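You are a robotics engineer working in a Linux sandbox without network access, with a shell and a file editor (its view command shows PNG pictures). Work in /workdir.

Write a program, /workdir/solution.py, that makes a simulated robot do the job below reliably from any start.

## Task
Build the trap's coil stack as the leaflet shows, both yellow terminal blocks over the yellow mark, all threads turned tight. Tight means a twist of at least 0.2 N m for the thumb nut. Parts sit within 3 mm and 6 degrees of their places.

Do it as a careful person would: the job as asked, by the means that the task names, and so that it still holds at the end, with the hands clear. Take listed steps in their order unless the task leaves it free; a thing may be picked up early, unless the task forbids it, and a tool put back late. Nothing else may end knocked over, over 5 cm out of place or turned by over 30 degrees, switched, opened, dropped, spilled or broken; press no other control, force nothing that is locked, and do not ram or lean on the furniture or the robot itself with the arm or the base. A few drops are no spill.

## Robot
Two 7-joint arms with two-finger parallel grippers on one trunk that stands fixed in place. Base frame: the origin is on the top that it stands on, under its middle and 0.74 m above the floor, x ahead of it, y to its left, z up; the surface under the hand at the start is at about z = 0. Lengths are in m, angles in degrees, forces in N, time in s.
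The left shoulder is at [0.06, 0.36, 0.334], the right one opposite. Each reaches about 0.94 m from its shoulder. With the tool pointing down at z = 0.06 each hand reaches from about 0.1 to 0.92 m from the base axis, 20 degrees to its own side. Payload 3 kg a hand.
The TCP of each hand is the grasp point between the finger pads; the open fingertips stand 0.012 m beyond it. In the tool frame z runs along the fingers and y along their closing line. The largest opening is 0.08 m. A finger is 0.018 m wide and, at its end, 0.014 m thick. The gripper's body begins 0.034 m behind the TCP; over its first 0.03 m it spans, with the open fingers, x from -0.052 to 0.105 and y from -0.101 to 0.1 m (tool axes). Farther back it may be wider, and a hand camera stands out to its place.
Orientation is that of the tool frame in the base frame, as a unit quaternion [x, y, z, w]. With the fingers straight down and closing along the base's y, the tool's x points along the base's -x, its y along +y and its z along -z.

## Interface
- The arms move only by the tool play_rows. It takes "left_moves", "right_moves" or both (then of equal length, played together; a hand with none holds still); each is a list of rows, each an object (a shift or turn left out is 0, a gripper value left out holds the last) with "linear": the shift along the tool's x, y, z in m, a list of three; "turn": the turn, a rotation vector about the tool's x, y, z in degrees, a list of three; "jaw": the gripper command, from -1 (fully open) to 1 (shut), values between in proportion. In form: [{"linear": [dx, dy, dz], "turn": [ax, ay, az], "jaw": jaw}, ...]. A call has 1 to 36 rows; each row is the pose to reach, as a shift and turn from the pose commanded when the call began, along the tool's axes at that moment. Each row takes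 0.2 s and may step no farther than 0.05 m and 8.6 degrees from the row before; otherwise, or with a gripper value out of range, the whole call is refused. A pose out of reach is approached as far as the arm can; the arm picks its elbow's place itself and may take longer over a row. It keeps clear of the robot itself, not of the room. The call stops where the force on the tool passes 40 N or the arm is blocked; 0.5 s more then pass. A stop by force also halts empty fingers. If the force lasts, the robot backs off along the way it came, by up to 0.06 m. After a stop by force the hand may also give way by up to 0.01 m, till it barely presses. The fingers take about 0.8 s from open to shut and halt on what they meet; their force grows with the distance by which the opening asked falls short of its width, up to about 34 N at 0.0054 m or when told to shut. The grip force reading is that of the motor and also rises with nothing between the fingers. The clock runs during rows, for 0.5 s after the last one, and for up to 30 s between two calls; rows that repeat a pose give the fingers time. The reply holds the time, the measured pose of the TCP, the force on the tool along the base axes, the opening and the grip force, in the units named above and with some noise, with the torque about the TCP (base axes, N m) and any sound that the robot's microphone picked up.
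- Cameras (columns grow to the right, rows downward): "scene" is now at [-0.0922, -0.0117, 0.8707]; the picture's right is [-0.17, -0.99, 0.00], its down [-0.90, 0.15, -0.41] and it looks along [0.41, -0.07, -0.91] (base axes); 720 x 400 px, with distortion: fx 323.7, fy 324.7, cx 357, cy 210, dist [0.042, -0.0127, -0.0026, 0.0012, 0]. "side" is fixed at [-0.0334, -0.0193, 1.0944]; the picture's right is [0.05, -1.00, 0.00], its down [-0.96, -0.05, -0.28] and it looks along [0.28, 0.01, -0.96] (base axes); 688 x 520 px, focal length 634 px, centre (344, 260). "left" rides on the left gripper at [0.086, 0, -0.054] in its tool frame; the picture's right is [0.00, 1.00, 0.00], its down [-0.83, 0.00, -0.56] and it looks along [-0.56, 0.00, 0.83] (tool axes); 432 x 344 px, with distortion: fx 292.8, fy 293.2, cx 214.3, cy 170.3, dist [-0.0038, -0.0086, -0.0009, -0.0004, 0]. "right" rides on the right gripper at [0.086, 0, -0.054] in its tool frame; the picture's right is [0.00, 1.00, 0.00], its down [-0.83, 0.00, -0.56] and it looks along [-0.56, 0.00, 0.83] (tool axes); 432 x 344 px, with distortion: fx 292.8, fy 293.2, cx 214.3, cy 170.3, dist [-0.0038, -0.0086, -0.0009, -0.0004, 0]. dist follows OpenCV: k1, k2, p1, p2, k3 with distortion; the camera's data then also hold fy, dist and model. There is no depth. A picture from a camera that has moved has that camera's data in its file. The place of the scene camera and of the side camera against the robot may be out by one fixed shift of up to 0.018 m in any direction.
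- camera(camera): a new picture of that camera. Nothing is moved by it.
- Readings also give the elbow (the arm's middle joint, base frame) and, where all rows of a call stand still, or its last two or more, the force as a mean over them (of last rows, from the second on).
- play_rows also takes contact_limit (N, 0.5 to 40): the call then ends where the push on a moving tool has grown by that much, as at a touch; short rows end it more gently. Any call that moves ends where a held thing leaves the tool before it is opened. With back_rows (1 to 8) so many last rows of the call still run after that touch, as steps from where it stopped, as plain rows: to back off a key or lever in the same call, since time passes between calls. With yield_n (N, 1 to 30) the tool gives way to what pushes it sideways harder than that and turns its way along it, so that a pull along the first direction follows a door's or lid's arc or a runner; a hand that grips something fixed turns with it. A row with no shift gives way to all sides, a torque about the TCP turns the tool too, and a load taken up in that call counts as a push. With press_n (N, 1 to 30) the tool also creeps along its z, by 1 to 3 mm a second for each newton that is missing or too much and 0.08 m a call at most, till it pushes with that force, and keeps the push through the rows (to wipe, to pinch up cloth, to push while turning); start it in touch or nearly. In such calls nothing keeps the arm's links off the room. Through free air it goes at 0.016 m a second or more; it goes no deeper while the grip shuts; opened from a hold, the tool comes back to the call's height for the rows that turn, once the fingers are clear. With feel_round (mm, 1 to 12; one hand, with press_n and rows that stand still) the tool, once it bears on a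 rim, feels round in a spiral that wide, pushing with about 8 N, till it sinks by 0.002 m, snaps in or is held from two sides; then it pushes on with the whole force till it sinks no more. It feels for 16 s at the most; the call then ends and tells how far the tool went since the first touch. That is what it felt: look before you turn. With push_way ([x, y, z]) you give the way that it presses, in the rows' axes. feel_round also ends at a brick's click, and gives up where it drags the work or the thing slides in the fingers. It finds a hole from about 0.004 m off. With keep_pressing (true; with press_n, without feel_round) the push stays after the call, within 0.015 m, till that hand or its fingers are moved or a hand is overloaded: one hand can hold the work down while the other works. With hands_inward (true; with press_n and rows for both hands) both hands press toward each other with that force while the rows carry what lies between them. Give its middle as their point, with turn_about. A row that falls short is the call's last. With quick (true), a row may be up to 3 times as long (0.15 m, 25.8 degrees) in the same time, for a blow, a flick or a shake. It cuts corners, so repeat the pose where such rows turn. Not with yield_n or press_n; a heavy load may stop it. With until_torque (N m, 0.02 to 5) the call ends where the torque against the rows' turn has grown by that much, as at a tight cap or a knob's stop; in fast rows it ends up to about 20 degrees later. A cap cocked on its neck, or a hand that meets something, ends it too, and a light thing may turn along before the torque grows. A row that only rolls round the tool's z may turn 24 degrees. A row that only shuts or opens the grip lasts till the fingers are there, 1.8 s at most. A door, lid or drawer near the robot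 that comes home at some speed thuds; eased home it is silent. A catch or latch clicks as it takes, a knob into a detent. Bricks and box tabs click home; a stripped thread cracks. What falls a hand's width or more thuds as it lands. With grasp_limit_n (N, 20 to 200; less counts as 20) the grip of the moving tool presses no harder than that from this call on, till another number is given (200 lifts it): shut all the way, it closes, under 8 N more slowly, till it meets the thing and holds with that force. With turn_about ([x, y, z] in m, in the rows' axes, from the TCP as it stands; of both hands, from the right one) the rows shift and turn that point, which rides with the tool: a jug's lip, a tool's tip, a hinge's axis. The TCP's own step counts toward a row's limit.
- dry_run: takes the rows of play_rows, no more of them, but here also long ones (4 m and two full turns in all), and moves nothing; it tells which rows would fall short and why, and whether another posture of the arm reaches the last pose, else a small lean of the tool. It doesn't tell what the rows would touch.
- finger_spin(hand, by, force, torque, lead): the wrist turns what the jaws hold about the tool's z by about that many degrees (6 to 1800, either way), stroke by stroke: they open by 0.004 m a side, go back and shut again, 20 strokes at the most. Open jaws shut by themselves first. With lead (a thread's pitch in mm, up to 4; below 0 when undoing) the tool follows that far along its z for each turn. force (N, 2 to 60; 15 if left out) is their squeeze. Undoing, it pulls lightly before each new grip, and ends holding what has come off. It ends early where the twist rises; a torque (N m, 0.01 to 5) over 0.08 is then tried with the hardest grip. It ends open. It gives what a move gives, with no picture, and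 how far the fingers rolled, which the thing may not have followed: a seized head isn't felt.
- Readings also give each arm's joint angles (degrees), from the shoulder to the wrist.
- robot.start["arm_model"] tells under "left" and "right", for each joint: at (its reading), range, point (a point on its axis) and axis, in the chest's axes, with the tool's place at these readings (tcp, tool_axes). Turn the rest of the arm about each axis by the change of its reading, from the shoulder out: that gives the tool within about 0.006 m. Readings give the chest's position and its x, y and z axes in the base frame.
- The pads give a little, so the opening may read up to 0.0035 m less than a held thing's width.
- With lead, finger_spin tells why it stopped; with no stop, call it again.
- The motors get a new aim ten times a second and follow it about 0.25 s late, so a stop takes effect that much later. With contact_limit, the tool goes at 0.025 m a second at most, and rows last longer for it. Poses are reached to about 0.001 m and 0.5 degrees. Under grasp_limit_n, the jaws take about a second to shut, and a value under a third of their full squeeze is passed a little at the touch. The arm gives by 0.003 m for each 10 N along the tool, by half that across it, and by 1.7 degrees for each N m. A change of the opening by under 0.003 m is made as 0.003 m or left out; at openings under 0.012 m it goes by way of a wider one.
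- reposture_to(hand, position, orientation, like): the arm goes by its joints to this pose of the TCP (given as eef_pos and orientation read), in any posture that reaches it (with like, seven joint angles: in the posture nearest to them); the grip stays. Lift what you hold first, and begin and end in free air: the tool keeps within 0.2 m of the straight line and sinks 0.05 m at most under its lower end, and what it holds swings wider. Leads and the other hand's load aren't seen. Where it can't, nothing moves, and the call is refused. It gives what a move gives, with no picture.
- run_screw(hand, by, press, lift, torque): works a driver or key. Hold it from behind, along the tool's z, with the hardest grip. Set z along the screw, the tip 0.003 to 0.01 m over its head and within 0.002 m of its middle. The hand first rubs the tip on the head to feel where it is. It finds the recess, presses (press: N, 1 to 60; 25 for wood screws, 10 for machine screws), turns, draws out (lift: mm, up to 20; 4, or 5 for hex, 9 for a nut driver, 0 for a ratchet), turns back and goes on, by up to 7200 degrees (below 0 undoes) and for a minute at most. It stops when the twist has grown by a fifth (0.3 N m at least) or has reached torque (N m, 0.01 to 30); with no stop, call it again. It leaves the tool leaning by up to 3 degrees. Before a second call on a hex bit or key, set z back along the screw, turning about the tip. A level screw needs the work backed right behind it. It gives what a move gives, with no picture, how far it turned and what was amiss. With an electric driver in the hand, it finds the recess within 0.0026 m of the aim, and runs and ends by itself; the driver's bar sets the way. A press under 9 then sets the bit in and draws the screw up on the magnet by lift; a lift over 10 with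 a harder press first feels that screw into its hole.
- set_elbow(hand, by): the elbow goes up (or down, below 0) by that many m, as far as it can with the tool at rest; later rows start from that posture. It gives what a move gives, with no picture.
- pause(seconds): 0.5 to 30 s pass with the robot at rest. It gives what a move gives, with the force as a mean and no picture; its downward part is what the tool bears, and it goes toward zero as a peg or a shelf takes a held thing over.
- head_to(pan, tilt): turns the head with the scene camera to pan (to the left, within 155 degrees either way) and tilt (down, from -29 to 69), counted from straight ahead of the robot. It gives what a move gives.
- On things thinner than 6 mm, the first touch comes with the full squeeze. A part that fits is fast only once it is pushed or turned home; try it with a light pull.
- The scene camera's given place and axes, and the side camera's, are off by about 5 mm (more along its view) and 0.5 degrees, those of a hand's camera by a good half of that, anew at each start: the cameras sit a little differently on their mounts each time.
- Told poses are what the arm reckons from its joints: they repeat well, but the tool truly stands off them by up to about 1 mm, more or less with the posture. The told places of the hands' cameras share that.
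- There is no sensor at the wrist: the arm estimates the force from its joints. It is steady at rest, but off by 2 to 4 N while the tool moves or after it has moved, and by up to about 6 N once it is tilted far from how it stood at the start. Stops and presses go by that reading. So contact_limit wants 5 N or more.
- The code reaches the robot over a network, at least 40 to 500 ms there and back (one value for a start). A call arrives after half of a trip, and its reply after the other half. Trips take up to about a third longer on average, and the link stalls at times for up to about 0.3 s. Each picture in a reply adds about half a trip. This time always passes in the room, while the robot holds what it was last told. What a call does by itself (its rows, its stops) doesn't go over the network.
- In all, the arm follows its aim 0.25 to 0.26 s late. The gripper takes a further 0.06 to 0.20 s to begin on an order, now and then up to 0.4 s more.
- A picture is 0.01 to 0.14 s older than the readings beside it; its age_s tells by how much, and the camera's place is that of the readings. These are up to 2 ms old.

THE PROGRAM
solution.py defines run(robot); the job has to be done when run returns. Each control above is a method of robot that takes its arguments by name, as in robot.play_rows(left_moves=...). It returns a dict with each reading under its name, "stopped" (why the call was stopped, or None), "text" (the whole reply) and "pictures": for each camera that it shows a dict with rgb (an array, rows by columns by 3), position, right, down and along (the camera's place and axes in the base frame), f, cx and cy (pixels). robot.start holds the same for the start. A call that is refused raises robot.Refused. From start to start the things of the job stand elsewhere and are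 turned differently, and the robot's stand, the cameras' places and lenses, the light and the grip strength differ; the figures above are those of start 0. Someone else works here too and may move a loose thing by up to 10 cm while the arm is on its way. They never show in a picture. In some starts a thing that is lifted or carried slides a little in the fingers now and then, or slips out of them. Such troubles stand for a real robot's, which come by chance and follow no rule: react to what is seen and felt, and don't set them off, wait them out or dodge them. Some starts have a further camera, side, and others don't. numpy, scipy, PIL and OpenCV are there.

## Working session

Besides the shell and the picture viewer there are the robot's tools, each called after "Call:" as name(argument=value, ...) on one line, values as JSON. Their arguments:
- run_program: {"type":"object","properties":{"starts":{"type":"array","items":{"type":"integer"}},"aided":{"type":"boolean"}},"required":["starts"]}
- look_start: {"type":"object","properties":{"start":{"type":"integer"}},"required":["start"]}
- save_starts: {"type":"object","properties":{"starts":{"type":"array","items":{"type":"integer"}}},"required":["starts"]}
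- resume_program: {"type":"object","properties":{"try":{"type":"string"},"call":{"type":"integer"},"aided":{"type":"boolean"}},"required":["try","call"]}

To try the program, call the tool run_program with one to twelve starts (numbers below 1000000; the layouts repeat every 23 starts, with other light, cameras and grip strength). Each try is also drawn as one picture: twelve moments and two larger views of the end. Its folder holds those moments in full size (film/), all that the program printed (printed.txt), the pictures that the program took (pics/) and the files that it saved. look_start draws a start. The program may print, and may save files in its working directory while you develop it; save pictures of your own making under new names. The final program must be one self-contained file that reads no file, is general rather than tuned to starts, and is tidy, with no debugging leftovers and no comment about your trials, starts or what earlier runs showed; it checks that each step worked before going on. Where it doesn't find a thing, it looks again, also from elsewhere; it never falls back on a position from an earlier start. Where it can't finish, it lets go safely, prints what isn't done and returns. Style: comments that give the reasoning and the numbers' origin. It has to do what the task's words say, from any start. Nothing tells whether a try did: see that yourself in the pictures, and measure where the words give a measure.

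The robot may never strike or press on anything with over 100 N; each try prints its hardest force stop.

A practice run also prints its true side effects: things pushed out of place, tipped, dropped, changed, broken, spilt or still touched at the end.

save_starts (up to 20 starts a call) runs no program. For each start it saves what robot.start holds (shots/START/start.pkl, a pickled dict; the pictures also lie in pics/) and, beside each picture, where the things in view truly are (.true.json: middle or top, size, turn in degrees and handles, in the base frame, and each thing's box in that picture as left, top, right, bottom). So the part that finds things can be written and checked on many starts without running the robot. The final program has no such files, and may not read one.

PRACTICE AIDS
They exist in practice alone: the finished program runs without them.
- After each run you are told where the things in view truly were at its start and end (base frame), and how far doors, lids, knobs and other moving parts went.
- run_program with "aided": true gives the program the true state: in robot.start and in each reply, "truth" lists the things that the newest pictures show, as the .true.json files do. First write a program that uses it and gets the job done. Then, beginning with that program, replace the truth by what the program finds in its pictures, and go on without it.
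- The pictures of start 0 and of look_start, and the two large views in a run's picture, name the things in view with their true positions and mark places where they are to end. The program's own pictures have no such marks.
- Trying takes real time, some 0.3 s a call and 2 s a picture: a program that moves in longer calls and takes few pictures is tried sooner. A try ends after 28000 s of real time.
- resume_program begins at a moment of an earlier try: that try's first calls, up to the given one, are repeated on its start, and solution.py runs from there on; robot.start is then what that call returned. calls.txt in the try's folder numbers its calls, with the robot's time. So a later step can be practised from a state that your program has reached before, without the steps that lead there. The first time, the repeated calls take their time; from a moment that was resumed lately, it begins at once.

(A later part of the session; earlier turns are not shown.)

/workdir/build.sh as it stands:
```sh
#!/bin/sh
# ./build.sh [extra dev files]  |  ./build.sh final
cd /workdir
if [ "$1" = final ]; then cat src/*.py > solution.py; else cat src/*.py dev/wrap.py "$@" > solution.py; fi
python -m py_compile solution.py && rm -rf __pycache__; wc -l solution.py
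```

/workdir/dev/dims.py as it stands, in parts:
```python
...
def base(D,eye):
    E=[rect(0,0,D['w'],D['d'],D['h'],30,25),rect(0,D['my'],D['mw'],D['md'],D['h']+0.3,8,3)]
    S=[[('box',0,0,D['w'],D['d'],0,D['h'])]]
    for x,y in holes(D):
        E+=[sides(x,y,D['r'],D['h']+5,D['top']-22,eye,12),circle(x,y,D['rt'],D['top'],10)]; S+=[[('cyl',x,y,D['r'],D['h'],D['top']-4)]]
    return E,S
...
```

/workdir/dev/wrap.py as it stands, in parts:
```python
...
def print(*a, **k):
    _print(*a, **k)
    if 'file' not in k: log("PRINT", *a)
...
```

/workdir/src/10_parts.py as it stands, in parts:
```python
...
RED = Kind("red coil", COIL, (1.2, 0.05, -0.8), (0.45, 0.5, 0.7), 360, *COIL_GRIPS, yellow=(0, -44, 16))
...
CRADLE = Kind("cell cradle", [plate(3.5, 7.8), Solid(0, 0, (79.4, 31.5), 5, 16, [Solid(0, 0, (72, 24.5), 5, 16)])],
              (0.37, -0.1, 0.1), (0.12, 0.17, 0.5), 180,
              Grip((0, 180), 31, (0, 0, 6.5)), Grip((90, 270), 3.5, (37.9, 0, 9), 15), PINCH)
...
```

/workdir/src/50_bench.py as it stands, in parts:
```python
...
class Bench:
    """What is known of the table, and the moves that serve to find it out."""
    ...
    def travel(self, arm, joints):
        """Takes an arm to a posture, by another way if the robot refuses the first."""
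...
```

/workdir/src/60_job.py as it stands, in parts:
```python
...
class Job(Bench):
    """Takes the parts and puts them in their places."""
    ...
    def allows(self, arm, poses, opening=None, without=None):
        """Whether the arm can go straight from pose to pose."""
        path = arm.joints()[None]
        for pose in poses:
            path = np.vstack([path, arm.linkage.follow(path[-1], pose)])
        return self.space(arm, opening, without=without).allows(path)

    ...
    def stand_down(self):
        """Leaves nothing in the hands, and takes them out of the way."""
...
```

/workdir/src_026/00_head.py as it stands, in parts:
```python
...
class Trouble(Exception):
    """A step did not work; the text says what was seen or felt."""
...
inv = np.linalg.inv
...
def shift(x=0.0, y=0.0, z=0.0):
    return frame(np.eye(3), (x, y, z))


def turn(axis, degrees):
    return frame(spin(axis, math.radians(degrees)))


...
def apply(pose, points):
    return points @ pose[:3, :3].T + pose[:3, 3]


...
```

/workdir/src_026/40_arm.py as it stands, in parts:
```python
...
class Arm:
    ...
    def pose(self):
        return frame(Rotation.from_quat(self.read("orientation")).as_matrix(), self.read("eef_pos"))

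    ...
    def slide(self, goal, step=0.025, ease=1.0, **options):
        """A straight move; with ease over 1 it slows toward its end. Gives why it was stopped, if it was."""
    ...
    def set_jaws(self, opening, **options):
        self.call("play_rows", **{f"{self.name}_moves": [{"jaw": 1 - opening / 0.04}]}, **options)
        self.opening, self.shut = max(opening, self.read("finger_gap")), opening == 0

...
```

```bash
cd /workdir; cat src/50_bench.py; cat dev/wrap.py
```

```text
# ---------------------------------------------------------------- knowing what is where

class Bench:
    """What is known of the table, and the moves that serve to find it out."""

    def __init__(self, robot):
        self.readings = dict(robot.start)
        self.arms = [Arm(robot, self.readings, name) for name in ("left", "right")]
        self.active = None  # one arm works at a time
        self.base = self.leaflet = None
        self.head_error = np.zeros(3)  # the shift that sets the head's camera right
        self.overview = None  # the head's latest picture
        self.loose, self.built = [], []
        self.last_seen = None  # where to begin looking for a part that has gone missing
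        self.dropped = None  # the kind of a part that may have fallen anywhere
        self.sides = itertools.count()  # each search looks from another side than the last
        self.rng = np.random.default_rng(0)

    def wall(self):
        return [] if self.base is None else blocks_of(WALL + TOOLS, self.base)

    def fixtures(self):
        """Blocks for the leaflet, the wall behind it, the base and what is built on it."""
        if self.leaflet is None:  # until it has been seen, anything ahead may be as high as it is
            return [block(shift(0.9, 0, 0), (0.65, 1.0, 0.255))] + self.wall()
        board = LEAFLET[0]
        # The rods count as thin: the gripper is narrower where it passes them than its balls are.
        return ([block(self.leaflet @ LEAFLET_LEAN @ shift(*board.middle), board.half + 0.008),
                 block(self.leaflet @ shift(0, 0.17, 0), (0.215, 0.03, 0.265)),
                 block(self.base, (0.09, 0.075, BASE_TOP * MM)), *self.wall()]
                + [block(self.base @ shift(x * MM, y * MM), (0, 0, ROD_TOP * MM), 1 * MM) for x, y in RODS]
                + [each for part in self.built for each in blocks_of(part.kind.solids, self.base @ part.pose)])

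    def left(self, kind):
        """How many parts of this kind are still to go on."""
        return kind.count - sum(part.kind is kind for part in self.built)

    def same(self, thing, other):
        """Whether two sightings are of one part, as all are when only one of the kind is left."""
        return thing is other or thing.kind is other.kind and self.left(thing.kind) == 1

    def screens(self):
        return [solid.screen(part.pose) for part in self.built for solid in part.kind.solids]

    def space(self, arm, opening=None, held=None, without=None):
        other = next(each for each in self.arms if each is not arm)
        things = [thing for thing in self.loose if without is None or not self.same(thing, without)]
        blocks = self.fixtures() + [each for thing in things for each in blocks_of(thing.kind.solids[:2], thing.pose)]
        posture = other.parked if other is self.active else other.joints()
        return Space(arm.linkage, blocks, other.blocks(posture), opening or arm.opening, held, arm.barred)

    def travel(self, arm, joints):
        """Takes an arm to a posture, by another way if the robot refuses the first."""
        if self.active not in (None, arm):
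            self.travel(self.active, self.active.parked)
        self.active = arm
        goal = arm.linkage.tool(joints)
        for attempt in range(4):
            path = self.space(arm, held=arm.held).route(arm.joints(), joints, self.rng, direct=attempt == 0)
            if path is None:
                break
            if all(arm.swing(posture) for posture in path[1:]) or size_of(offset(goal, arm.aim)) < 1 * MM:
                return
        arm.barred.append(goal)
        raise Trouble(f"no way was found for the {arm.name} arm")

    def park(self):
        for arm in self.arms:
            if np.abs(arm.joints() - arm.parked).max() > 5:
                self.travel(arm, arm.parked)
                self.active = None

    def viewpoints(self, arm, spot, distance):
        """Postures that give the arm's camera a clear view of a spot: (cost, joints, heading), best first."""
        space = self.space(arm)
        sight = arm.camera[:3, :3] @ [0, -0.12, 1]  # above the picture's middle, clear of the fingers
        found = []
        for tilt, yaw in itertools.product((0, 25), range(0, 360, 30)):
            pose = turn("z", yaw) @ DOWN @ turn("y", tilt)
            eye = spot - pose[:3, :3] @ sight * distance
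            pose[:3, 3] = eye - pose[:3, :3] @ arm.camera[:3, 3]
            line = np.linspace(spot, eye, 12)[4:]
            if distances(line, POST + pedestal(1) + pedestal(-1) + self.fixtures()[:1]).min() > 0.025:
                option = space.reach(pose, pose, arm.joints())
                if option:
                    found.append((option[0] + tilt / 100 + 0.5 * (arm is not self.active), option[1], yaw))
        return sorted(found, key=lambda each: each[0])

    def on_mat(self, places):
        """The mat is 1.4 m wide and reaches to the wall; the robot's feet stand on it."""
        x, y = places[:, 0] - 0.06, np.abs(np.abs(places[:, 1]) - 0.36)
        feet = (np.hypot(x, y) < 0.08) | (x < 0.04) & (y < 0.12) | (np.hypot(*places[:, :2].T) < 0.06)
        return (np.abs(apply(inv(self.base), places)[:, :2] - [0, -0.01]) < [0.69, 0.41]).all(1) & ~feet

    def fallen(self, view):
        """Sightings of the kind that was dropped, on or against the base, the stack or other parts."""
        kind = self.dropped
        blocks = self.fixtures() + [each for thing in self.loose if not thing.kind.small and thing.kind is not kind
                                    for each in blocks_of(thing.kind.solids, thing.pose)]

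        def credible(thing):
            if thing.lowest() < 3 * MM:  # on the table, where a long part may lean on something
                return kind.period and thing.lowest() > -4 * MM and slant(thing.pose) > 3
            from_rod = min(apart(thing.middle(), self.base @ shift(x * MM, y * MM)) for x, y in RODS)
            if not kind.period and from_rod < 0.009:  # a rod's tip or a boss, unless it is a nut on a free rod
                return kind is NUT and thing.upright() and thing.lowest() > 0.09 and not any(
                    part.kind is NUT and apart(thing.pose, self.base @ part.pose) < 0.02 for part in self.built)
            foot, middle = distances(np.array([thing.footing()[:3, 3], thing.middle()[:3, 3]]), blocks)
            return not kind.small or foot < 5 * MM and middle > 3 * MM  # borne, and not sunk in

        things = list(perched(view, kind))
        if not kind.small:
            for known in self.loose:  # a steep plate that has been found fits again from any side
                if known.kind is kind and slant(known.pose) > 30:
                    pose, share = refine(view, kind.solids, known.pose, spreads(2, 2, 3, 2, 2, 1), 4 * MM)
                    things += [Thing(kind, pose, share, known.merit)] if share > 0.6 else []
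            if view.shows(apply(self.base, BASE.corners)).mean() > 0.3 and all(each.share < 0.72 for each in things):
                things += propped(view, kind, self.base, self.rng)
        return list(filter(credible, things))

    def nuts(self, view, things):
        """The nuts among these rough sightings, and those known to have toppled, as they truly lie."""
        toppled = [thing for thing in self.loose if thing.kind is NUT and not thing.upright()]
        rough = sorted((thing for thing in things if thing.kind is NUT), key=lambda each: -each.merit)
        found = []
        for nut in rough + [Thing(NUT, thing.pose) for thing in toppled]:
            if all(apart(nut.middle(), each.middle()) > 0.015 for each in found):
                clear = (np.linalg.norm(view.pose[:3, 3] - nut.pose[:3, 3]) < 0.36 and nut.lowest() < 0.09
                         and (nut.merit > 0.1 or nut not in rough) and view.shows(nut.middle()[None, :3, 3])[0])
                flipped = any(not each.lying() and apart(nut.pose, each.pose) < 0.02 for each in toppled)
                found.append(settle(view, nut, flipped) if clear else nut)
        return found

    def note(self, view):
        """Brings the list of loose parts up to date from a picture. Gives those that it shows."""
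        kinds = [kind for kind in KINDS if self.left(kind)]
        view.cover(apply(self.leaflet @ LEAFLET_LEAN, LEAFLET[0].corners() * [1.06, 1.04, 1]))
        view.keep_to(self.on_mat)
        close = view.pose[2, 3] < 0.42 and view.open.any()
        things = self.fallen(view) if self.dropped and close else []
        uncovered = view.open.copy()
        for solid in BASE.solids + TOOLS + self.screens():
            view.cover(apply(self.base, solid.corners()))
        if view.open.any():
            # A sleeve is easily knocked over; a nut topples only in a fall.
            toppled = [SLEEVE, self.dropped] + [thing.kind for thing in self.loose if not thing.upright()]
            things += [thing for kind in kinds for thing in candidates(view, kind, kind in toppled)]
            if close and NUT in kinds:
                covered, view.open = view.open, uncovered  # a nut beside the base may show in front of it
                things = [thing for thing in things if thing.kind is not NUT] + self.nuts(view, things)
                view.open = covered
        # A piece of a part that is half out of sight can pass for a smaller part.
        cut = [thing for thing in self.loose if not view.shows(apply(thing.pose, thing.kind.corners)).all()]
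        seen = [thing for thing in sightings(view, things, self.loose) if thing.lowest() > 3 * MM
                or not any(other.kind.radius > thing.kind.radius and other.holds(thing) for other in cut)]
        for kind in kinds:
            new = [thing for thing in seen if thing.kind is kind]
            old = [thing for thing in self.loose if thing.kind is kind and not any(each.holds(thing) for each in seen)
                   and all(apart(thing.middle(), each.middle()) > 0.035 for each in new)]
            old.sort(key=lambda thing: view.shows(thing.middle()[None, :3, 3])[0])  # missed here: doubtful
            self.loose = [thing for thing in self.loose if thing.kind is not kind] + (new + old)[:self.left(kind) + 1]
        return seen

    def head_view(self):
        self.overview = View(self.arms[0].call("camera", camera="scene")["pictures"]["scene"])
        self.overview.pose[:3, 3] += self.head_error
        return self.overview

    def find_base(self, view):
        """Notes the base if the picture shows it, and with it where the arms can wait clear of the wall."""
        bases = sightings(view, candidates(view, BASE))
        if bases:
            self.base = bases[0].pose
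            for arm in self.arms:
                postures = FOLDED + np.outer([0, 10, -10, 20, -20, 30, -30, 45, -45], np.eye(7)[0])
                room = Space(arm.linkage, self.wall(), [], 0.08).room(postures)[0]
                arm.parked = postures[np.minimum(room, 0.02).argmax()]
        return bool(bases)

    def survey(self):
        """Finds the base, the leaflet and the parts, and sets the cameras right against the base."""
        self.find_base(self.head_view())
        for pan in (None, 0, 25, -25):
            self.park()
            if pan is not None:
                self.arms[0].call("head_to", pan=pan, tilt=64)
            view = self.head_view()
            leaflet = find_leaflet(view)
            if self.find_base(view) and leaflet is not None:
                break
        else:
            raise Trouble("the base and the leaflet were not found")
        self.leaflet, by_head = leaflet, self.base
        for arm in self.arms:
            self.calibrate(arm)
        self.head_error = self.base[:3, 3] - by_head[:3, 3]
        self.leaflet = shift(*self.head_error) @ leaflet
        view.pose[:3, 3] += self.head_error
        self.note(view)

    def calibrate(self, arm):
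        """Finds how a hand's camera truly sits, from views of the bare base from three sides.

        An error in the camera's place turns with the hand, while the base stays put."""
        views, poses, headings = [], [], []
        for distance in (0.32, 0.25, 0.28, 0.3, 0.34, 0.27):
            options = self.viewpoints(arm, self.base[:3, 3] + [0, 0, 0.03], distance)
            if not options:
                continue
            _, joints, yaw = min(options, key=lambda each: each[0] + sum(
                3 * math.exp(-(wrap(each[2] - other) / 70) ** 2) for other in headings))
            self.travel(arm, joints)
            view = arm.view()
            headings.append(yaw)
            found = [thing.pose for thing in sightings(view, candidates(view, BASE))
                     if apart(thing.pose, self.base) < 0.12]
            if not found:
                continue
            views, poses = views + [view], poses + found[:1]
            if len(views) < 3:
                continue
            guess = level(*np.mean(poses, 0)[:2, 3], 0, heading(np.mean(poses, 0)))
            # Six numbers for the camera's mount, with the spread that is stated for it, and six for the base.
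            numbers, share = fit(views, BASE.solids,
                                 lambda n, each: inv(each.told @ nudge(n[:6])) @ guess @ nudge(n[6:]),
                                 np.r_[spreads(2.5, 2.5, 5, 0.4, 0.4, 0.4), spreads(5, 5, 0, 0, 0, 1)], 8)
            if share > 0.55:
                arm.mount, arm.base = nudge(numbers[:6]), guess @ nudge(numbers[6:])
                self.base = arm.base
                return
        raise Trouble(f"the {arm.name} hand's camera did not make out the base")

    def look_at(self, spot, distance, choice=0):
        """The arm that sees a spot best and its picture, or None. choice picks another side to look from."""
        for _ in range(3):
            options = [(*option, arm) for arm in self.arms for option in self.viewpoints(arm, spot, distance)]
            if not options:
                break
            side = min(options, key=lambda each: each[0])[2] + 110 * choice
            _, joints, _, arm = min(options, key=lambda each: each[0] + abs(wrap(each[2] - side)) / 60)
            try:
                self.travel(arm, joints)
                return arm, arm.view()
            except Trouble as trouble:
                print(f"Looking from elsewhere: {trouble}.")
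        return None

    def look_for_parts(self, spot, distance=0.3, choice=0):
        look = self.look_at(np.array([*spot[:2], 0]), distance, choice)
        if look:
            self.note(look[1])

    def search_for(self, kind, near):
        """Makes sure that a part of this kind is known. Gives False if none is found.

        It looks near the part's last place, by the head, then all over. If that is in vain the part
        may have fallen onto something, so the next rounds begin at the base and allow for that."""
        def known():
            return any(thing.kind is kind for thing in self.loose)

        spots = [apply(self.base, np.array([x, y, 0]))
                 for x in np.linspace(-0.52, 0.52, 5) for y in (0.22, -0.02, -0.25)]
        for _ in range(3):
            for _ in range(3 if self.dropped else 1):
                if near is not None and not known():
                    self.look_for_parts(near, 0.27, next(self.sides))
            if not known():
                self.park()
                leaflet = find_leaflet(self.head_view())  # it stands loose, too
                self.leaflet = self.leaflet if leaflet is None else leaflet
                self.note(self.overview)
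            todo = list(spots)
            while todo and not known():
                here = (self.active or self.arms[0]).pose()[:3, 3]
                nearest = np.linalg.norm(todo - here, axis=1).argmin()
                self.look_for_parts(todo.pop(nearest), 0.36, next(self.sides) if self.dropped else 0)
            if known():
                return True
            self.dropped, near = kind, self.base[:3, 3]
        return False


# ================================================================ development wrapper
import pickle as _pk, time as _tm, traceback as _tb
np.set_printoptions(precision=2, suppress=True, linewidth=200)
_LOG = open("log.txt", "w"); _S = dict(job=None, n=0, t0=_tm.time(), t=0.0)
def log(*a): print(f"[{_S['t']:6.1f}|{_tm.time()-_S['t0']:6.0f}]", *a, file=_LOG, flush=True)
def six(a, b): return (offset(a, b) * [1e3, 1e3, 1e3, 57.3, 57.3, 57.3]).round(2)
def state(job):
    return dict(dropped=job.dropped and job.dropped.name, base=job.base, leaflet=job.leaflet, head_error=job.head_error, active=job.active and job.active.name,
                loose=[(t.kind.name, t.pose, t.merit) for t in job.loose], built=[(t.kind.name, t.pose) for t in job.built],
                arms={a.name: dict(mount=a.mount, base=a.base, aim=a.aim, opening=a.opening, held=a.held and (a.held.kind.name, a.held.pose)) for a in job.arms})
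def _short(s): return s.replace('the force on the tool changed by as much as was asked', 'TOUCH').split('; the commanded')[0].replace('stopped in ', '').replace(' (left hand)', '').replace(' (right hand)', '')[:140]
class Proxy:
    def __init__(s, r): s._r = r; s.start = r.start; s.Refused = r.Refused
    def __getattr__(s, name):
        def call(**kw):
            try: r = getattr(s._r, name)(**kw)
            except s.Refused as e: log("REFUSED", name, e, *([np.round(_S['job'].arms[0].readings[kw['hand']+'_joint angles']), '->', np.round(kw['like'])] if 'like' in kw else [])); raise
            _S['t'] = r.get('time_s', _S['t']); _S['n'] += 1
            if name == 'dry_run':
                _S['n'] -= 1
                if 'fall short' in r['text']: log('DRY', r['text'][:170])
            elif name == 'camera':
                pic = _S['pic'] = r['pictures'][kw['camera']]
                _pk.dump(dict(pic=pic, reply={**{k: v for k, v in _S['job'].arms[0].readings.items() if k != 'pictures'}, **{k: v for k, v in r.items() if k != 'pictures'}}, state=state(_S['job'])), open(f"v{_S['n']:03d}.pkl", 'wb'))
                log(f"#{_S['n']} camera", kw['camera'])
            else:
                h = kw.get('hand') or ('left' if 'left_moves' in kw else 'right')
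                opts = {k: v for k, v in kw.items() if k not in ('hand', 'position', 'orientation', 'like', 'left_moves', 'right_moves')}
                dq = f"dq={np.abs(np.array(r[h+'_joint angles'])-kw['like']).max():.1f} q={np.round(kw['like'])}" if 'like' in kw else ''
                log(f"#{_S['n']} {name[:6]} {h[0]} {opts or ''} p={np.round(np.array(r[h+'_eef_pos'])*1e3,1)} F={r[h+'_contact_force']} gap={r[h+'_finger_gap']*1e3:.1f}/{r[h+'_finger_force']} {dq} {r.get('fingers rolled','')} {_short(r['stopped'] or '')}", *[l for l in r['text'].split('\n') if 'sound' in l or 'heard' in l or 'felt' in l])
            return r
        return call
def _spy(owner, name, show):
    f = getattr(owner, name)
    def g(*a, **k):
        t = _tm.time(); r = f(*a, **k); s = show(r, *a, **k)
        if s is not None: log(f"  {name} ({_tm.time()-t:.1f}s)", s)
        return r
    setattr(owner, name, g)
_refine = refine
def refine(view, solids, pose, spread, leeway, axes=None):
    import sys; r = _refine(view, solids, pose, spread, leeway, axes); who = sys._getframe(1).f_code.co_name
    if who not in ('fitted','candidates','perched','check_grip','<genexpr>','<listcomp>'):
        ax = pose if axes is None else axes
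        log(f"  refine {who}", six(ax, r[0] @ inv(pose) @ ax), f"share {r[1]:.2f}")
    return r
_spy(Bench, 'note', lambda r, *a: '; '.join(f"{t.kind.name.split()[0 if 'coil' in t.kind.name or 'clamp' in t.kind.name else -1]}{f'(s{slant(t.pose):.0f} z{t.lowest()*1e3:.0f})' if slant(t.pose) > 1 or abs(t.lowest()) > .001 else ''} {t.middle()[0,3]*1e3:.1f},{t.middle()[1,3]*1e3:.1f},{heading(t.footing()):.0f} m{t.merit:.2f}" for t in r))
_spy(Bench, 'calibrate', lambda r, s, arm: f"{arm.name} mount {six(np.eye(4), arm.mount)} base {arm.base[:2,3]*1e3} {heading(arm.base):.2f}")
_spy(Job, 'choose_pick', lambda r, *a, **k: r and f"{r.arm.name} {r.thing.kind.name} at {r.thing.pose[:2,3]*1e3} tilt {r.tilt} {'SPARE' if r.grip is not r.thing.kind.grip else ''} cost {r.cost:.2f}")
import sys as _sys
_spy(Job, 'choose_entry', lambda r, *a: None if _sys._getframe(2).f_code.co_name == 'choose_pick' else r and f"cost {r.cost:.2f} turn {heading(r.place):.0f} drop {r.drop}" or 'NONE')
_spy(Space, 'route', lambda r, *a, **k: 'NONE' if r is None else f"{len(r)} postures" if len(r) > 2 else None)
_cg = Job.check_grip
def _cg2(self, arm, view):
    old = arm.held.pose.copy(); _cg(self, arm, view); t = arm.pose()
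    sh = _refine(View(_S['pic'], arm.mount), arm.held.kind.solids, t @ arm.held.pose, spreads(0,0,0,0,0,0), 0.001, t)[1]
    log("  grip", arm.held.kind.name, six(np.eye(4), arm.held.pose @ inv(old)), f"share~{sh:.2f}")
Job.check_grip = _cg2
_print = print
def print(*a, **k):
    _print(*a, **k)
    if 'file' not in k: log("PRINT", *a)
_init = Bench.__init__
def _init2(self, robot): _init(self, robot); _S['job'] = self
Bench.__init__ = _init2
_run = run
def run(robot):
    try: _run(Proxy(robot))
    except Exception: print(_tb.format_exc())
    print(f"end t={_S['t']:.0f} real={_tm.time()-_S['t0']:.0f}")
```

```bash
cd /workdir; cat > dev/rods2.py <<'EOF'


# ---- practice only: lets one plate fall onto the rods, and ends once that plate is on
_put = Job.put
_D = dict(rng=None, did=False)
class _Done(BaseException): pass
def _put2(self, arm, entry):
    if _D['rng'] is None:
        _D['rng'] = np.random.default_rng(int(abs(self.base[0, 3] * 1e7)) % 100000)
        _D['kind'] = [RED, RED, RED, CRADLE, CRADLE, CRADLE, CRADLE, CRADLE][_D['rng'].integers(8)]
    rng, kind = _D['rng'], arm.held.kind
    if kind is _D['kind'] and not _D['did']:
        _D['did'] = True
        self.travel(arm, entry.joints)
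        for _ in range(30):
            a, d = rng.uniform(0, 6.283), rng.uniform(0.018, 0.042)
            goal = shift(d * math.cos(a), d * math.sin(a), rng.uniform(0, 0.02)) @ arm.aim @ turn("z", rng.normal(0, 12))
            if self.allows(arm, [goal]): break
        arm.slide(goal)
        held, arm.held = arm.held, None
        arm.set_jaws(kind.grip.opening); arm.lost_at = arm.pose()
        print(f"FORCED DROP of {kind.name} at base", (apply(inv(self.base), (arm.pose() @ held.pose)[:3, 3]) * 1e3).round())
        _D['t'] = _S['t']
        raise Trouble("forced slip")
    return _put(self, arm, entry)
Job.put = _put2
_ds = Job.do_step
def _ds2(self, kind, place):
    _ds(self, kind, place)
    if _D['did']:
        print("RECOVERED", kind.name, round(_S['t'] - _D['t']))
        self.stand_down()
        raise _Done
Job.do_step = _ds2
_sf = Bench.search_for
def _sf2(self, kind, near):
    if _D['did'] and _S['t'] - _D['t'] > 420: raise Trouble('x') from None
    return _sf(self, kind, near)
_la = Bench.look_at
def _la2(self, *a, **k):
    if _D['did'] and _S['t'] - _D['t'] > 300:
        print("TIME UP"); raise _Done
    return _la(self, *a, **k)
Bench.look_at = _la2
_run2 = run
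def run(robot):
    try: _run2(robot)
    except _Done: pass
EOF
./build.sh dev/rods2.py
```

```text
2089 solution.py
```

Call:
run_program(starts=[0,1,2,4,5,6,7,8,10,13])

```text
start 0: the program ran to its end; ended at 242 s after 93 calls; force stops 0; side effects: none; picture: runs/029_start0/film.png
truly, at the start (base frame, m): red coil middle [0.19, 0.079, 0.011], turned 177.0 degrees; blue coil middle [0.46, -0.211, 0.011], turned -102.0 degrees; cell cradle middle [0.396, 0.139, 0.008], turned -87.0 degrees; glass cell middle [0.329, 0.37, 0.011], turned 140.0 degrees; clamp plate middle [0.18, -0.159, 0.01], turned -74.0 degrees; spacer sleeve middle [0.113, 0.217, 0.014], turned 60.0 degrees; spacer sleeve middle [0.184, 0.161, 0.014], turned -23.0 degrees; spacer sleeve middle [0.452, 0.248, 0.014], turned -130.0 degrees; spacer sleeve middle [0.247, 0.258, 0.014], turned -50.0 degrees; thumb nut middle [0.361, -0.48, 0.008], turned -22.0 degrees; thumb nut middle [0.318, -0.237, 0.008], turned 8.0 degrees; thumb nut middle [0.503, -0.369, 0.008], turned -6.0 degrees; thumb nut middle [0.372, -0.331, 0.008], turned 15.0 degrees; leaflet middle [0.661, -0.055, 0.133], turned -89.0 degrees
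truly, at the end (base frame, m): red coil middle [0.351, -0.05, 0.025], turned -90.0 degrees; blue coil middle [0.46, -0.211, 0.011], turned -102.0 degrees; cell cradle middle [0.351, -0.05, 0.044], turned 90.0 degrees; glass cell middle [0.329, 0.37, 0.011], turned 140.0 degrees; clamp plate middle [0.18, -0.159, 0.01], turned -74.0 degrees; spacer sleeve middle [0.113, 0.217, 0.014], turned 60.0 degrees; spacer sleeve middle [0.184, 0.161, 0.014], turned -23.0 degrees; spacer sleeve middle [0.452, 0.248, 0.014], turned -130.0 degrees; spacer sleeve middle [0.247, 0.258, 0.014], turned -50.0 degrees; thumb nut middle [0.361, -0.48, 0.008], turned -22.0 degrees; thumb nut middle [0.318, -0.237, 0.008], turned 8.0 degrees; thumb nut middle [0.503, -0.369, 0.008], turned -6.0 degrees; thumb nut middle [0.372, -0.331, 0.008], turned 15.0 degrees
FORCED DROP of cell cradle at base [ 22.  20. 145.]
Trying again: forced slip.
RECOVERED cell cradle 126

start 1: the program ran to its end; ended at 264 s after 126 calls; force stops 0; side effects: none; picture: runs/029_start1/film.png
truly, at the start (base frame, m): red coil middle [0.378, 0.259, 0.011], turned -27.0 degrees; blue coil middle [0.502, -0.258, 0.011], turned 85.0 degrees; cell cradle middle [0.151, 0.054, 0.008], turned -107.0 degrees; glass cell middle [0.49, 0.412, 0.011], turned -120.0 degrees; clamp plate middle [0.17, -0.167, 0.01], turned 20.0 degrees; spacer sleeve middle [0.507, 0.17, 0.014], turned -79.0 degrees; spacer sleeve middle [0.275, 0.322, 0.014], turned 120.0 degrees; spacer sleeve middle [0.298, 0.389, 0.014], turned -172.0 degrees; spacer sleeve middle [0.359, 0.486, 0.014], turned -129.0 degrees; thumb nut middle [0.299, -0.074, 0.008], turned 156.0 degrees; thumb nut middle [0.342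, -0.307, 0.008], turned 14.0 degrees; thumb nut middle [0.172, -0.343, 0.008], turned 174.0 degrees; thumb nut middle [0.384, -0.378, 0.008], turned -140.0 degrees; leaflet middle [0.644, 0.046, 0.133], turned -94.0 degrees; ruler middle [0.7, 0.5, 0.002], turned -86.0 degrees
truly, at the end (base frame, m): red coil middle [0.35, 0.051, 0.025], turned -90.0 degrees; blue coil middle [0.502, -0.258, 0.011], turned 85.0 degrees; cell cradle middle [0.35, 0.05, 0.044], turned 90.0 degrees; glass cell middle [0.49, 0.412, 0.011], turned -120.0 degrees; clamp plate middle [0.17, -0.167, 0.01], turned 20.0 degrees; spacer sleeve middle [0.507, 0.17, 0.014], turned -79.0 degrees; spacer sleeve middle [0.275, 0.322, 0.014], turned 120.0 degrees; spacer sleeve middle [0.298, 0.389, 0.014], turned -172.0 degrees; spacer sleeve middle [0.359, 0.486, 0.014], turned -129.0 degrees; thumb nut middle [0.299, -0.074, 0.008], turned 156.0 degrees; thumb nut middle [0.342, -0.307, 0.008], turned 14.0 degrees; thumb nut middle [0.172, -0.343, 0.008], turned 174.0 degrees; thumb nut middle [0.384, -0.378, 0.008], turned -140.0 degrees
Trying again: the jaws shut to 0 mm, which is not a cell cradle.
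Trying again: the cell cradle slipped out of the fingers.
FORCED DROP of cell cradle at base [ 12.  17. 141.]
Trying again: forced slip.
RECOVERED cell cradle 95

start 2: the program ran to its end; ended at 448 s after 202 calls; force stops 0; side effects: none; picture: runs/029_start2/film.png
truly, at the start (base frame, m): red coil middle [0.149, 0.107, 0.011], turned 170.0 degrees; blue coil middle [0.459, -0.137, 0.011], turned -17.0 degrees; cell cradle middle [0.397, 0.385, 0.008], turned -78.0 degrees; glass cell middle [0.466, 0.556, 0.011], turned -150.0 degrees; clamp plate middle [0.289, -0.078, 0.01], turned -84.0 degrees; spacer sleeve middle [0.243, 0.45, 0.014], turned 143.0 degrees; spacer sleeve middle [0.287, 0.284, 0.014], turned -151.0 degrees; spacer sleeve middle [0.547, 0.56, 0.014], turned 125.0 degrees; thumb nut middle [0.404, -0.249, 0.008], turned 171.0 degrees; thumb nut middle [0.155, -0.06, 0.008], turned 131.0 degrees; thumb nut middle [0.212, -0.196, 0.008], turned 166.0 degrees; thumb nut middle [0.269, 0.025, 0.008], turned 136.0 degrees; leaflet middle [0.664, 0.149, 0.133], turned -90.0 degrees
truly, at the end (base frame, m): red coil middle [0.349, 0.15, 0.025], turned -90.0 degrees; blue coil middle [0.459, -0.137, 0.011], turned -17.0 degrees; cell cradle middle [0.168, 0.159, 0.008], turned 56.0 degrees; glass cell middle [0.466, 0.556, 0.011], turned -150.0 degrees; clamp plate middle [0.289, -0.078, 0.01], turned -84.0 degrees; spacer sleeve middle [0.243, 0.45, 0.014], turned 143.0 degrees; spacer sleeve middle [0.287, 0.284, 0.014], turned -151.0 degrees; spacer sleeve middle [0.547, 0.56, 0.014], turned 125.0 degrees; thumb nut middle [0.404, -0.249, 0.008], turned 171.0 degrees; thumb nut middle [0.155, -0.06,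 0.008], turned 131.0 degrees; thumb nut middle [0.212, -0.196, 0.008], turned 166.0 degrees; thumb nut middle [0.269, 0.025, 0.008], turned 136.0 degrees
FORCED DROP of cell cradle at base [ -1. -40. 145.]
Trying again: forced slip.
Trying again: the jaws shut to 0 mm, which is not a cell cradle.
Trying again: the jaws shut to 0 mm, which is not a cell cradle.
Trying again: the jaws shut to 0 mm, which is not a cell cradle.
Trying again: the jaws shut to 0 mm, which is not a cell cradle.
Trying again: the jaws shut to 0 mm, which is not a cell cradle.
Trying again: the jaws shut to 0 mm, which is not a cell cradle.
Trying again: the jaws shut to 0 mm, which is not a cell cradle.
Trying again: the jaws shut to 0 mm, which is not a cell cradle.
Trying again: the jaws shut to 0 mm, which is not a cell cradle.
Trying again: the jaws shut to 0 mm, which is not a cell cradle.
Trying again: the jaws shut to 0 mm, which is not a cell cradle.
Trying again: the jaws shut to 0 mm, which is not a cell cradle.
TIME UP

start 4: the program ran to its end; ended at 188 s after 91 calls; force stops 0; side effects: none; picture: runs/029_start4/film.png
truly, at the start (base frame, m): red coil middle [0.141, -0.054, 0.011], turned -81.0 degrees; blue coil middle [0.422, -0.293, 0.011], turned -166.0 degrees; cell cradle middle [0.431, 0.172, 0.008], turned -171.0 degrees; glass cell middle [0.558, 0.279, 0.011], turned -158.0 degrees; clamp plate middle [0.529, -0.484, 0.01], turned -137.0 degrees; spacer sleeve middle [0.417, 0.084, 0.014], turned 32.0 degrees; spacer sleeve middle [0.369, 0.36, 0.014], turned 127.0 degrees; spacer sleeve middle [0.228, 0.366, 0.014], turned -21.0 degrees; spacer sleeve middle [0.291, 0.091, 0.014], turned -21.0 degrees; thumb nut middle [0.245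, -0.211, 0.008], turned 1.0 degrees; thumb nut middle [0.282, -0.453, 0.008], turned -83.0 degrees; thumb nut middle [0.295, -0.199, 0.008], turned 153.0 degrees; leaflet middle [0.64, -0.106, 0.133], turned -88.0 degrees; tape measure middle [0.69, -0.58, 0.033], turned -70.0 degrees; ruler middle [0.7, 0.4, 0.002], turned -86.0 degrees
truly, at the end (base frame, m): red coil middle [0.351, -0.049, 0.025], turned -90.0 degrees; blue coil middle [0.422, -0.293, 0.011], turned -166.0 degrees; cell cradle middle [0.35, -0.05, 0.044], turned 90.0 degrees; glass cell middle [0.558, 0.279, 0.011], turned -158.0 degrees; clamp plate middle [0.529, -0.484, 0.01], turned -137.0 degrees; spacer sleeve middle [0.417, 0.084, 0.014], turned 32.0 degrees; spacer sleeve middle [0.369, 0.36, 0.014], turned 127.0 degrees; spacer sleeve middle [0.228, 0.366, 0.014], turned -21.0 degrees; spacer sleeve middle [0.291, 0.091, 0.014], turned -21.0 degrees; thumb nut middle [0.245, -0.211, 0.008], turned 1.0 degrees; thumb nut middle [0.282, -0.453, 0.008], turned -83.0 degrees; thumb nut middle [0.295, -0.199, 0.008], turned 153.0 degrees; thumb nut middle [0.234, -0.483, 0.008], turned 86.0 degrees
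FORCED DROP of cell cradle at base [-21. -25. 144.]
Trying again: forced slip.
RECOVERED cell cradle 79

start 5: the program ran to its end; ended at 210 s after 92 calls; force stops 0; side effects: none; picture: runs/029_start5/film.png
truly, at the start (base frame, m): red coil middle [0.137, 0.026, 0.011], turned 108.0 degrees; blue coil middle [0.538, -0.402, 0.011], turned -103.0 degrees; cell cradle middle [0.465, 0.184, 0.008], turned -178.0 degrees; glass cell middle [0.235, 0.217, 0.011], turned 160.0 degrees; clamp plate middle [0.438, -0.234, 0.01], turned 120.0 degrees; spacer sleeve middle [0.334, 0.215, 0.014], turned 97.0 degrees; spacer sleeve middle [0.32, 0.303, 0.014], turned 124.0 degrees; spacer sleeve middle [0.164, 0.297, 0.014], turned -178.0 degrees; spacer sleeve middle [0.553, 0.357, 0.014], turned 55.0 degrees; thumb nut middle [0.127, -0.127, 0.008], turned 95.0 degrees; thumb nut middle [0.223, -0.092, 0.008], turned -128.0 degrees; thumb nut middle [0.24, -0.502, 0.008], turned 4.0 degrees; thumb nut middle [0.328, -0.37, 0.008], turned -134.0 degrees; leaflet middle [0.658, -0.004, 0.133], turned -88.0 degrees; ruler middle [0.7, 0.4, 0.002], turned -86.0 degrees
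truly, at the end (base frame, m): red coil middle [0.349, -0.05, 0.025], turned -90.0 degrees; blue coil middle [0.538, -0.402, 0.011], turned -103.0 degrees; cell cradle middle [0.35, -0.05, 0.044], turned 90.0 degrees; glass cell middle [0.235, 0.217, 0.011], turned 160.0 degrees; clamp plate middle [0.438, -0.234, 0.01], turned 120.0 degrees; spacer sleeve middle [0.334, 0.215, 0.014], turned 97.0 degrees; spacer sleeve middle [0.32, 0.303, 0.014], turned 124.0 degrees; spacer sleeve middle [0.164, 0.297, 0.014], turned -178.0 degrees; spacer sleeve middle [0.553, 0.357, 0.014], turned 55.0 degrees; thumb nut middle [0.127, -0.127, 0.008], turned 95.0 degrees; thumb nut middle [0.223, -0.092, 0.008], turned -128.0 degrees; thumb nut middle [0.24, -0.502, 0.008], turned 4.0 degrees; thumb nut middle [0.328, -0.37, 0.008], turned -134.0 degrees
FORCED DROP of cell cradle at base [ 37. -12. 148.]
Trying again: forced slip.
Trying again: the cell cradle slipped out of the fingers.
RECOVERED cell cradle 105

start 6: the program ran to its end; ended at 221 s after 93 calls; force stops 0; side effects: none; picture: runs/029_start6/film.png
truly, at the start (base frame, m): red coil middle [0.216, 0.258, 0.011], turned -101.0 degrees; blue coil middle [0.46, -0.216, 0.011], turned -56.0 degrees; cell cradle middle [0.357, 0.352, 0.008], turned -98.0 degrees; glass cell middle [0.535, 0.418, 0.011], turned 158.0 degrees; clamp plate middle [0.12, -0.143, 0.01], turned -26.0 degrees; spacer sleeve middle [0.327, 0.189, 0.014], turned -159.0 degrees; spacer sleeve middle [0.219, 0.439, 0.014], turned 151.0 degrees; spacer sleeve middle [0.214, 0.393, 0.014], turned 73.0 degrees; spacer sleeve middle [0.301, 0.448, 0.014], turned 141.0 degrees; thumb nut middle [0.344, -0.249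, 0.008], turned 166.0 degrees; thumb nut middle [0.286, -0.156, 0.008], turned -90.0 degrees; thumb nut middle [0.16, -0.028, 0.008], turned 47.0 degrees; thumb nut middle [0.208, -0.36, 0.008], turned 95.0 degrees; leaflet middle [0.597, 0.109, 0.133], turned -91.0 degrees
truly, at the end (base frame, m): red coil middle [0.351, 0.05, 0.025], turned -90.0 degrees; blue coil middle [0.46, -0.216, 0.011], turned -56.0 degrees; cell cradle middle [0.35, 0.05, 0.044], turned 91.0 degrees; glass cell middle [0.535, 0.418, 0.011], turned 158.0 degrees; clamp plate middle [0.12, -0.143, 0.01], turned -26.0 degrees; spacer sleeve middle [0.327, 0.189, 0.014], turned -159.0 degrees; spacer sleeve middle [0.219, 0.439, 0.014], turned 151.0 degrees; spacer sleeve middle [0.214, 0.393, 0.014], turned 73.0 degrees; spacer sleeve middle [0.301, 0.448, 0.014], turned 141.0 degrees; thumb nut middle [0.344, -0.249, 0.008], turned 166.0 degrees; thumb nut middle [0.286, -0.156, 0.008], turned -90.0 degrees; thumb nut middle [0.16, -0.028, 0.008], turned 47.0 degrees; thumb nut middle [0.208, -0.36, 0.008], turned 95.0 degrees
FORCED DROP of cell cradle at base [-13. -20. 130.]
Trying again: forced slip.
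RECOVERED cell cradle 108

start 7: the program ran to its end; ended at 253 s after 105 calls; force stops 0; side effects: none; picture: runs/029_start7/film.png
truly, at the start (base frame, m): red coil middle [0.174, -0.062, 0.011], turned -150.0 degrees; blue coil middle [0.466, -0.512, 0.011], turned 137.0 degrees; cell cradle middle [0.433, 0.047, 0.008], turned -130.0 degrees; glass cell middle [0.145, 0.151, 0.011], turned -74.0 degrees; clamp plate middle [0.304, -0.334, 0.01], turned 27.0 degrees; spacer sleeve middle [0.247, 0.072, 0.014], turned -36.0 degrees; spacer sleeve middle [0.485, 0.268, 0.014], turned -126.0 degrees; spacer sleeve middle [0.266, 0.215, 0.014], turned 113.0 degrees; spacer sleeve middle [0.189, 0.263, 0.014], turned 142.0 degrees; thumb nut middle [0.301, -0.636, 0.008], turned -139.0 degrees; thumb nut middle [0.193, -0.269, 0.008], turned -6.0 degrees; thumb nut middle [0.188, -0.571, 0.008], turned -171.0 degrees; leaflet middle [0.634, -0.2, 0.133], turned -86.0 degrees
truly, at the end (base frame, m): red coil middle [0.349, -0.15, 0.025], turned -90.0 degrees; blue coil middle [0.466, -0.512, 0.011], turned 137.0 degrees; cell cradle middle [0.35, -0.15, 0.044], turned -90.0 degrees; glass cell middle [0.145, 0.151, 0.011], turned -74.0 degrees; clamp plate middle [0.304, -0.334, 0.01], turned 27.0 degrees; spacer sleeve middle [0.247, 0.072, 0.014], turned -36.0 degrees; spacer sleeve middle [0.485, 0.268, 0.014], turned -126.0 degrees; spacer sleeve middle [0.266, 0.215, 0.014], turned 113.0 degrees; spacer sleeve middle [0.189, 0.263, 0.014], turned 142.0 degrees; thumb nut middle [0.301, -0.636, 0.008], turned -139.0 degrees; thumb nut middle [0.193, -0.269, 0.008], turned -6.0 degrees; thumb nut middle [0.188, -0.571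, 0.008], turned -171.0 degrees
FORCED DROP of cell cradle at base [-21.  37. 132.]
Trying again: forced slip.
RECOVERED cell cradle 124

start 8: the program ran to its end; ended at 247 s after 78 calls; force stops 0; side effects: none; picture: runs/029_start8/film.png
truly, at the start (base frame, m): red coil middle [0.184, -0.227, 0.011], turned -60.0 degrees; blue coil middle [0.391, -0.459, 0.011], turned 22.0 degrees; cell cradle middle [0.154, -0.017, 0.008], turned -179.0 degrees; glass cell middle [0.214, 0.309, 0.011], turned -25.0 degrees; clamp plate middle [0.204, -0.457, 0.01], turned 131.0 degrees; spacer sleeve middle [0.289, 0.299, 0.014], turned -10.0 degrees; spacer sleeve middle [0.454, -0.047, 0.014], turned -125.0 degrees; spacer sleeve middle [0.367, -0.007, 0.014], turned 107.0 degrees; spacer sleeve middle [0.278, -0.032, 0.014], turned 57.0 degrees; thumb nut middle [0.506, -0.417, 0.008], turned -109.0 degrees; thumb nut middle [0.179, -0.613, 0.008], turned 111.0 degrees; thumb nut middle [0.27, -0.625, 0.008], turned -61.0 degrees; thumb nut middle [0.323, -0.313, 0.008], turned 164.0 degrees; leaflet middle [0.646, -0.116, 0.133], turned -94.0 degrees
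truly, at the end (base frame, m): red coil middle [0.351, -0.151, 0.025], turned -90.0 degrees; blue coil middle [0.391, -0.459, 0.011], turned 22.0 degrees; cell cradle middle [0.154, -0.017, 0.008], turned -179.0 degrees; glass cell middle [0.214, 0.309, 0.011], turned -25.0 degrees; clamp plate middle [0.204, -0.457, 0.01], turned 131.0 degrees; spacer sleeve middle [0.289, 0.299, 0.014], turned -10.0 degrees; spacer sleeve middle [0.454, -0.047, 0.014], turned -125.0 degrees; spacer sleeve middle [0.367, -0.007, 0.014], turned 107.0 degrees; spacer sleeve middle [0.278, -0.032, 0.014], turned 57.0 degrees; thumb nut middle [0.506, -0.417, 0.008], turned -109.0 degrees; thumb nut middle [0.179, -0.613, 0.008], turned 111.0 degrees; thumb nut middle [0.27, -0.625, 0.008], turned -61.0 degrees; thumb nut middle [0.323, -0.313, 0.008], turned 164.0 degrees
FORCED DROP of red coil at base [ 18. -16. 135.]
Trying again: forced slip.
RECOVERED red coil 158

start 10: the program ran to its end; ended at 214 s after 104 calls; force stops 0; side effects: none; picture: runs/029_start10/film.png
truly, at the start (base frame, m): red coil middle [0.251, 0.322, 0.011], turned 125.0 degrees; blue coil middle [0.187, 0.099, 0.011], turned -73.0 degrees; cell cradle middle [0.415, 0.417, 0.008], turned -16.0 degrees; glass cell middle [0.358, 0.544, 0.011], turned -179.0 degrees; clamp plate middle [0.057, -0.192, 0.01], turned -166.0 degrees; spacer sleeve middle [0.44, 0.662, 0.014], turned 129.0 degrees; spacer sleeve middle [0.255, 0.5, 0.014], turned 118.0 degrees; spacer sleeve middle [0.458, 0.323, 0.014], turned -150.0 degrees; spacer sleeve middle [0.425, 0.542, 0.014], turned -151.0 degrees; thumb nut middle [0.41, 0.021, 0.008], turned 10.0 degrees; thumb nut middle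 [0.385, -0.098, 0.008], turned -12.0 degrees; thumb nut middle [0.418, -0.178, 0.008], turned -139.0 degrees; thumb nut middle [0.549, -0.193, 0.008], turned 132.0 degrees; leaflet middle [0.624, 0.183, 0.133], turned -87.0 degrees
truly, at the end (base frame, m): red coil middle [0.351, 0.15, 0.025], turned -90.0 degrees; blue coil middle [0.187, 0.099, 0.011], turned -73.0 degrees; cell cradle middle [0.35, 0.15, 0.044], turned -90.0 degrees; glass cell middle [0.358, 0.544, 0.011], turned -179.0 degrees; clamp plate middle [0.057, -0.192, 0.01], turned -166.0 degrees; spacer sleeve middle [0.44, 0.662, 0.014], turned 129.0 degrees; spacer sleeve middle [0.255, 0.5, 0.014], turned 118.0 degrees; spacer sleeve middle [0.458, 0.323, 0.014], turned -150.0 degrees; spacer sleeve middle [0.425, 0.542, 0.014], turned -151.0 degrees; thumb nut middle [0.41, 0.021, 0.008], turned 10.0 degrees; thumb nut middle [0.385, -0.098, 0.008], turned -12.0 degrees; thumb nut middle [0.418, -0.178, 0.008], turned -139.0 degrees; thumb nut middle [0.549, -0.193, 0.008], turned 132.0 degrees
truly, parts that move: stapler arm turns from 0 (shut) to 9 (open) degrees: -0 at the start, -0 to -0 on the way, -0 at the end
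Trying again: the jaws shut to 0 mm, which is not a cell cradle.
FORCED DROP of cell cradle at base [ -6.  25. 138.]
Trying again: forced slip.
RECOVERED cell cradle 76

start 13: the program ran to its end; ended at 347 s after 127 calls; force stops 0; side effects: none; picture: runs/029_start13/film.png
truly, at the start (base frame, m): red coil middle [0.099, 0.164, 0.011], turned 24.0 degrees; blue coil middle [0.477, -0.362, 0.011], turned -175.0 degrees; cell cradle middle [0.35, 0.193, 0.008], turned -99.0 degrees; glass cell middle [0.343, 0.362, 0.011], turned 53.0 degrees; clamp plate middle [0.133, -0.146, 0.01], turned 166.0 degrees; spacer sleeve middle [0.177, 0.48, 0.014], turned -56.0 degrees; spacer sleeve middle [0.23, 0.076, 0.014], turned 45.0 degrees; spacer sleeve middle [0.243, 0.006, 0.014], turned 13.0 degrees; spacer sleeve middle [0.514, 0.313, 0.014], turned 63.0 degrees; thumb nut middle [0.266, -0.263, 0.008], turned -142.0 degrees; thumb nut middle [0.337, -0.213, 0.008], turned -65.0 degrees; thumb nut middle [0.213, -0.333, 0.008], turned -68.0 degrees; thumb nut middle [0.346, -0.338, 0.008], turned -162.0 degrees; leaflet middle [0.58, -0.052, 0.133], turned -98.0 degrees; ruler middle [0.7, 0.4, 0.002], turned -86.0 degrees; tape measure middle [0.69, -0.58, 0.033], turned -70.0 degrees
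truly, at the end (base frame, m): red coil middle [0.35, -0.05, 0.025], turned -90.0 degrees; blue coil middle [0.477, -0.362, 0.011], turned -175.0 degrees; cell cradle middle [0.35, -0.049, 0.044], turned 90.0 degrees; glass cell middle [0.343, 0.362, 0.011], turned 53.0 degrees; clamp plate middle [0.133, -0.146, 0.01], turned 166.0 degrees; spacer sleeve middle [0.177, 0.48, 0.014], turned -56.0 degrees; spacer sleeve middle [0.23, 0.076, 0.014], turned 45.0 degrees; spacer sleeve middle [0.243, 0.006, 0.014], turned 13.0 degrees; spacer sleeve middle [0.514, 0.313, 0.014], turned 63.0 degrees; thumb nut middle [0.266, -0.263, 0.008], turned -142.0 degrees; thumb nut middle [0.337, -0.213, 0.008], turned -65.0 degrees; thumb nut middle [0.213, -0.333, 0.008], turned -68.0 degrees; thumb nut middle [0.346, -0.338, 0.008], turned -162.0 degrees
FORCED DROP of cell cradle at base [-19.   1. 129.]
Trying again: forced slip.
Trying again: the cell cradle is not where it was.
RECOVERED cell cradle 226
```

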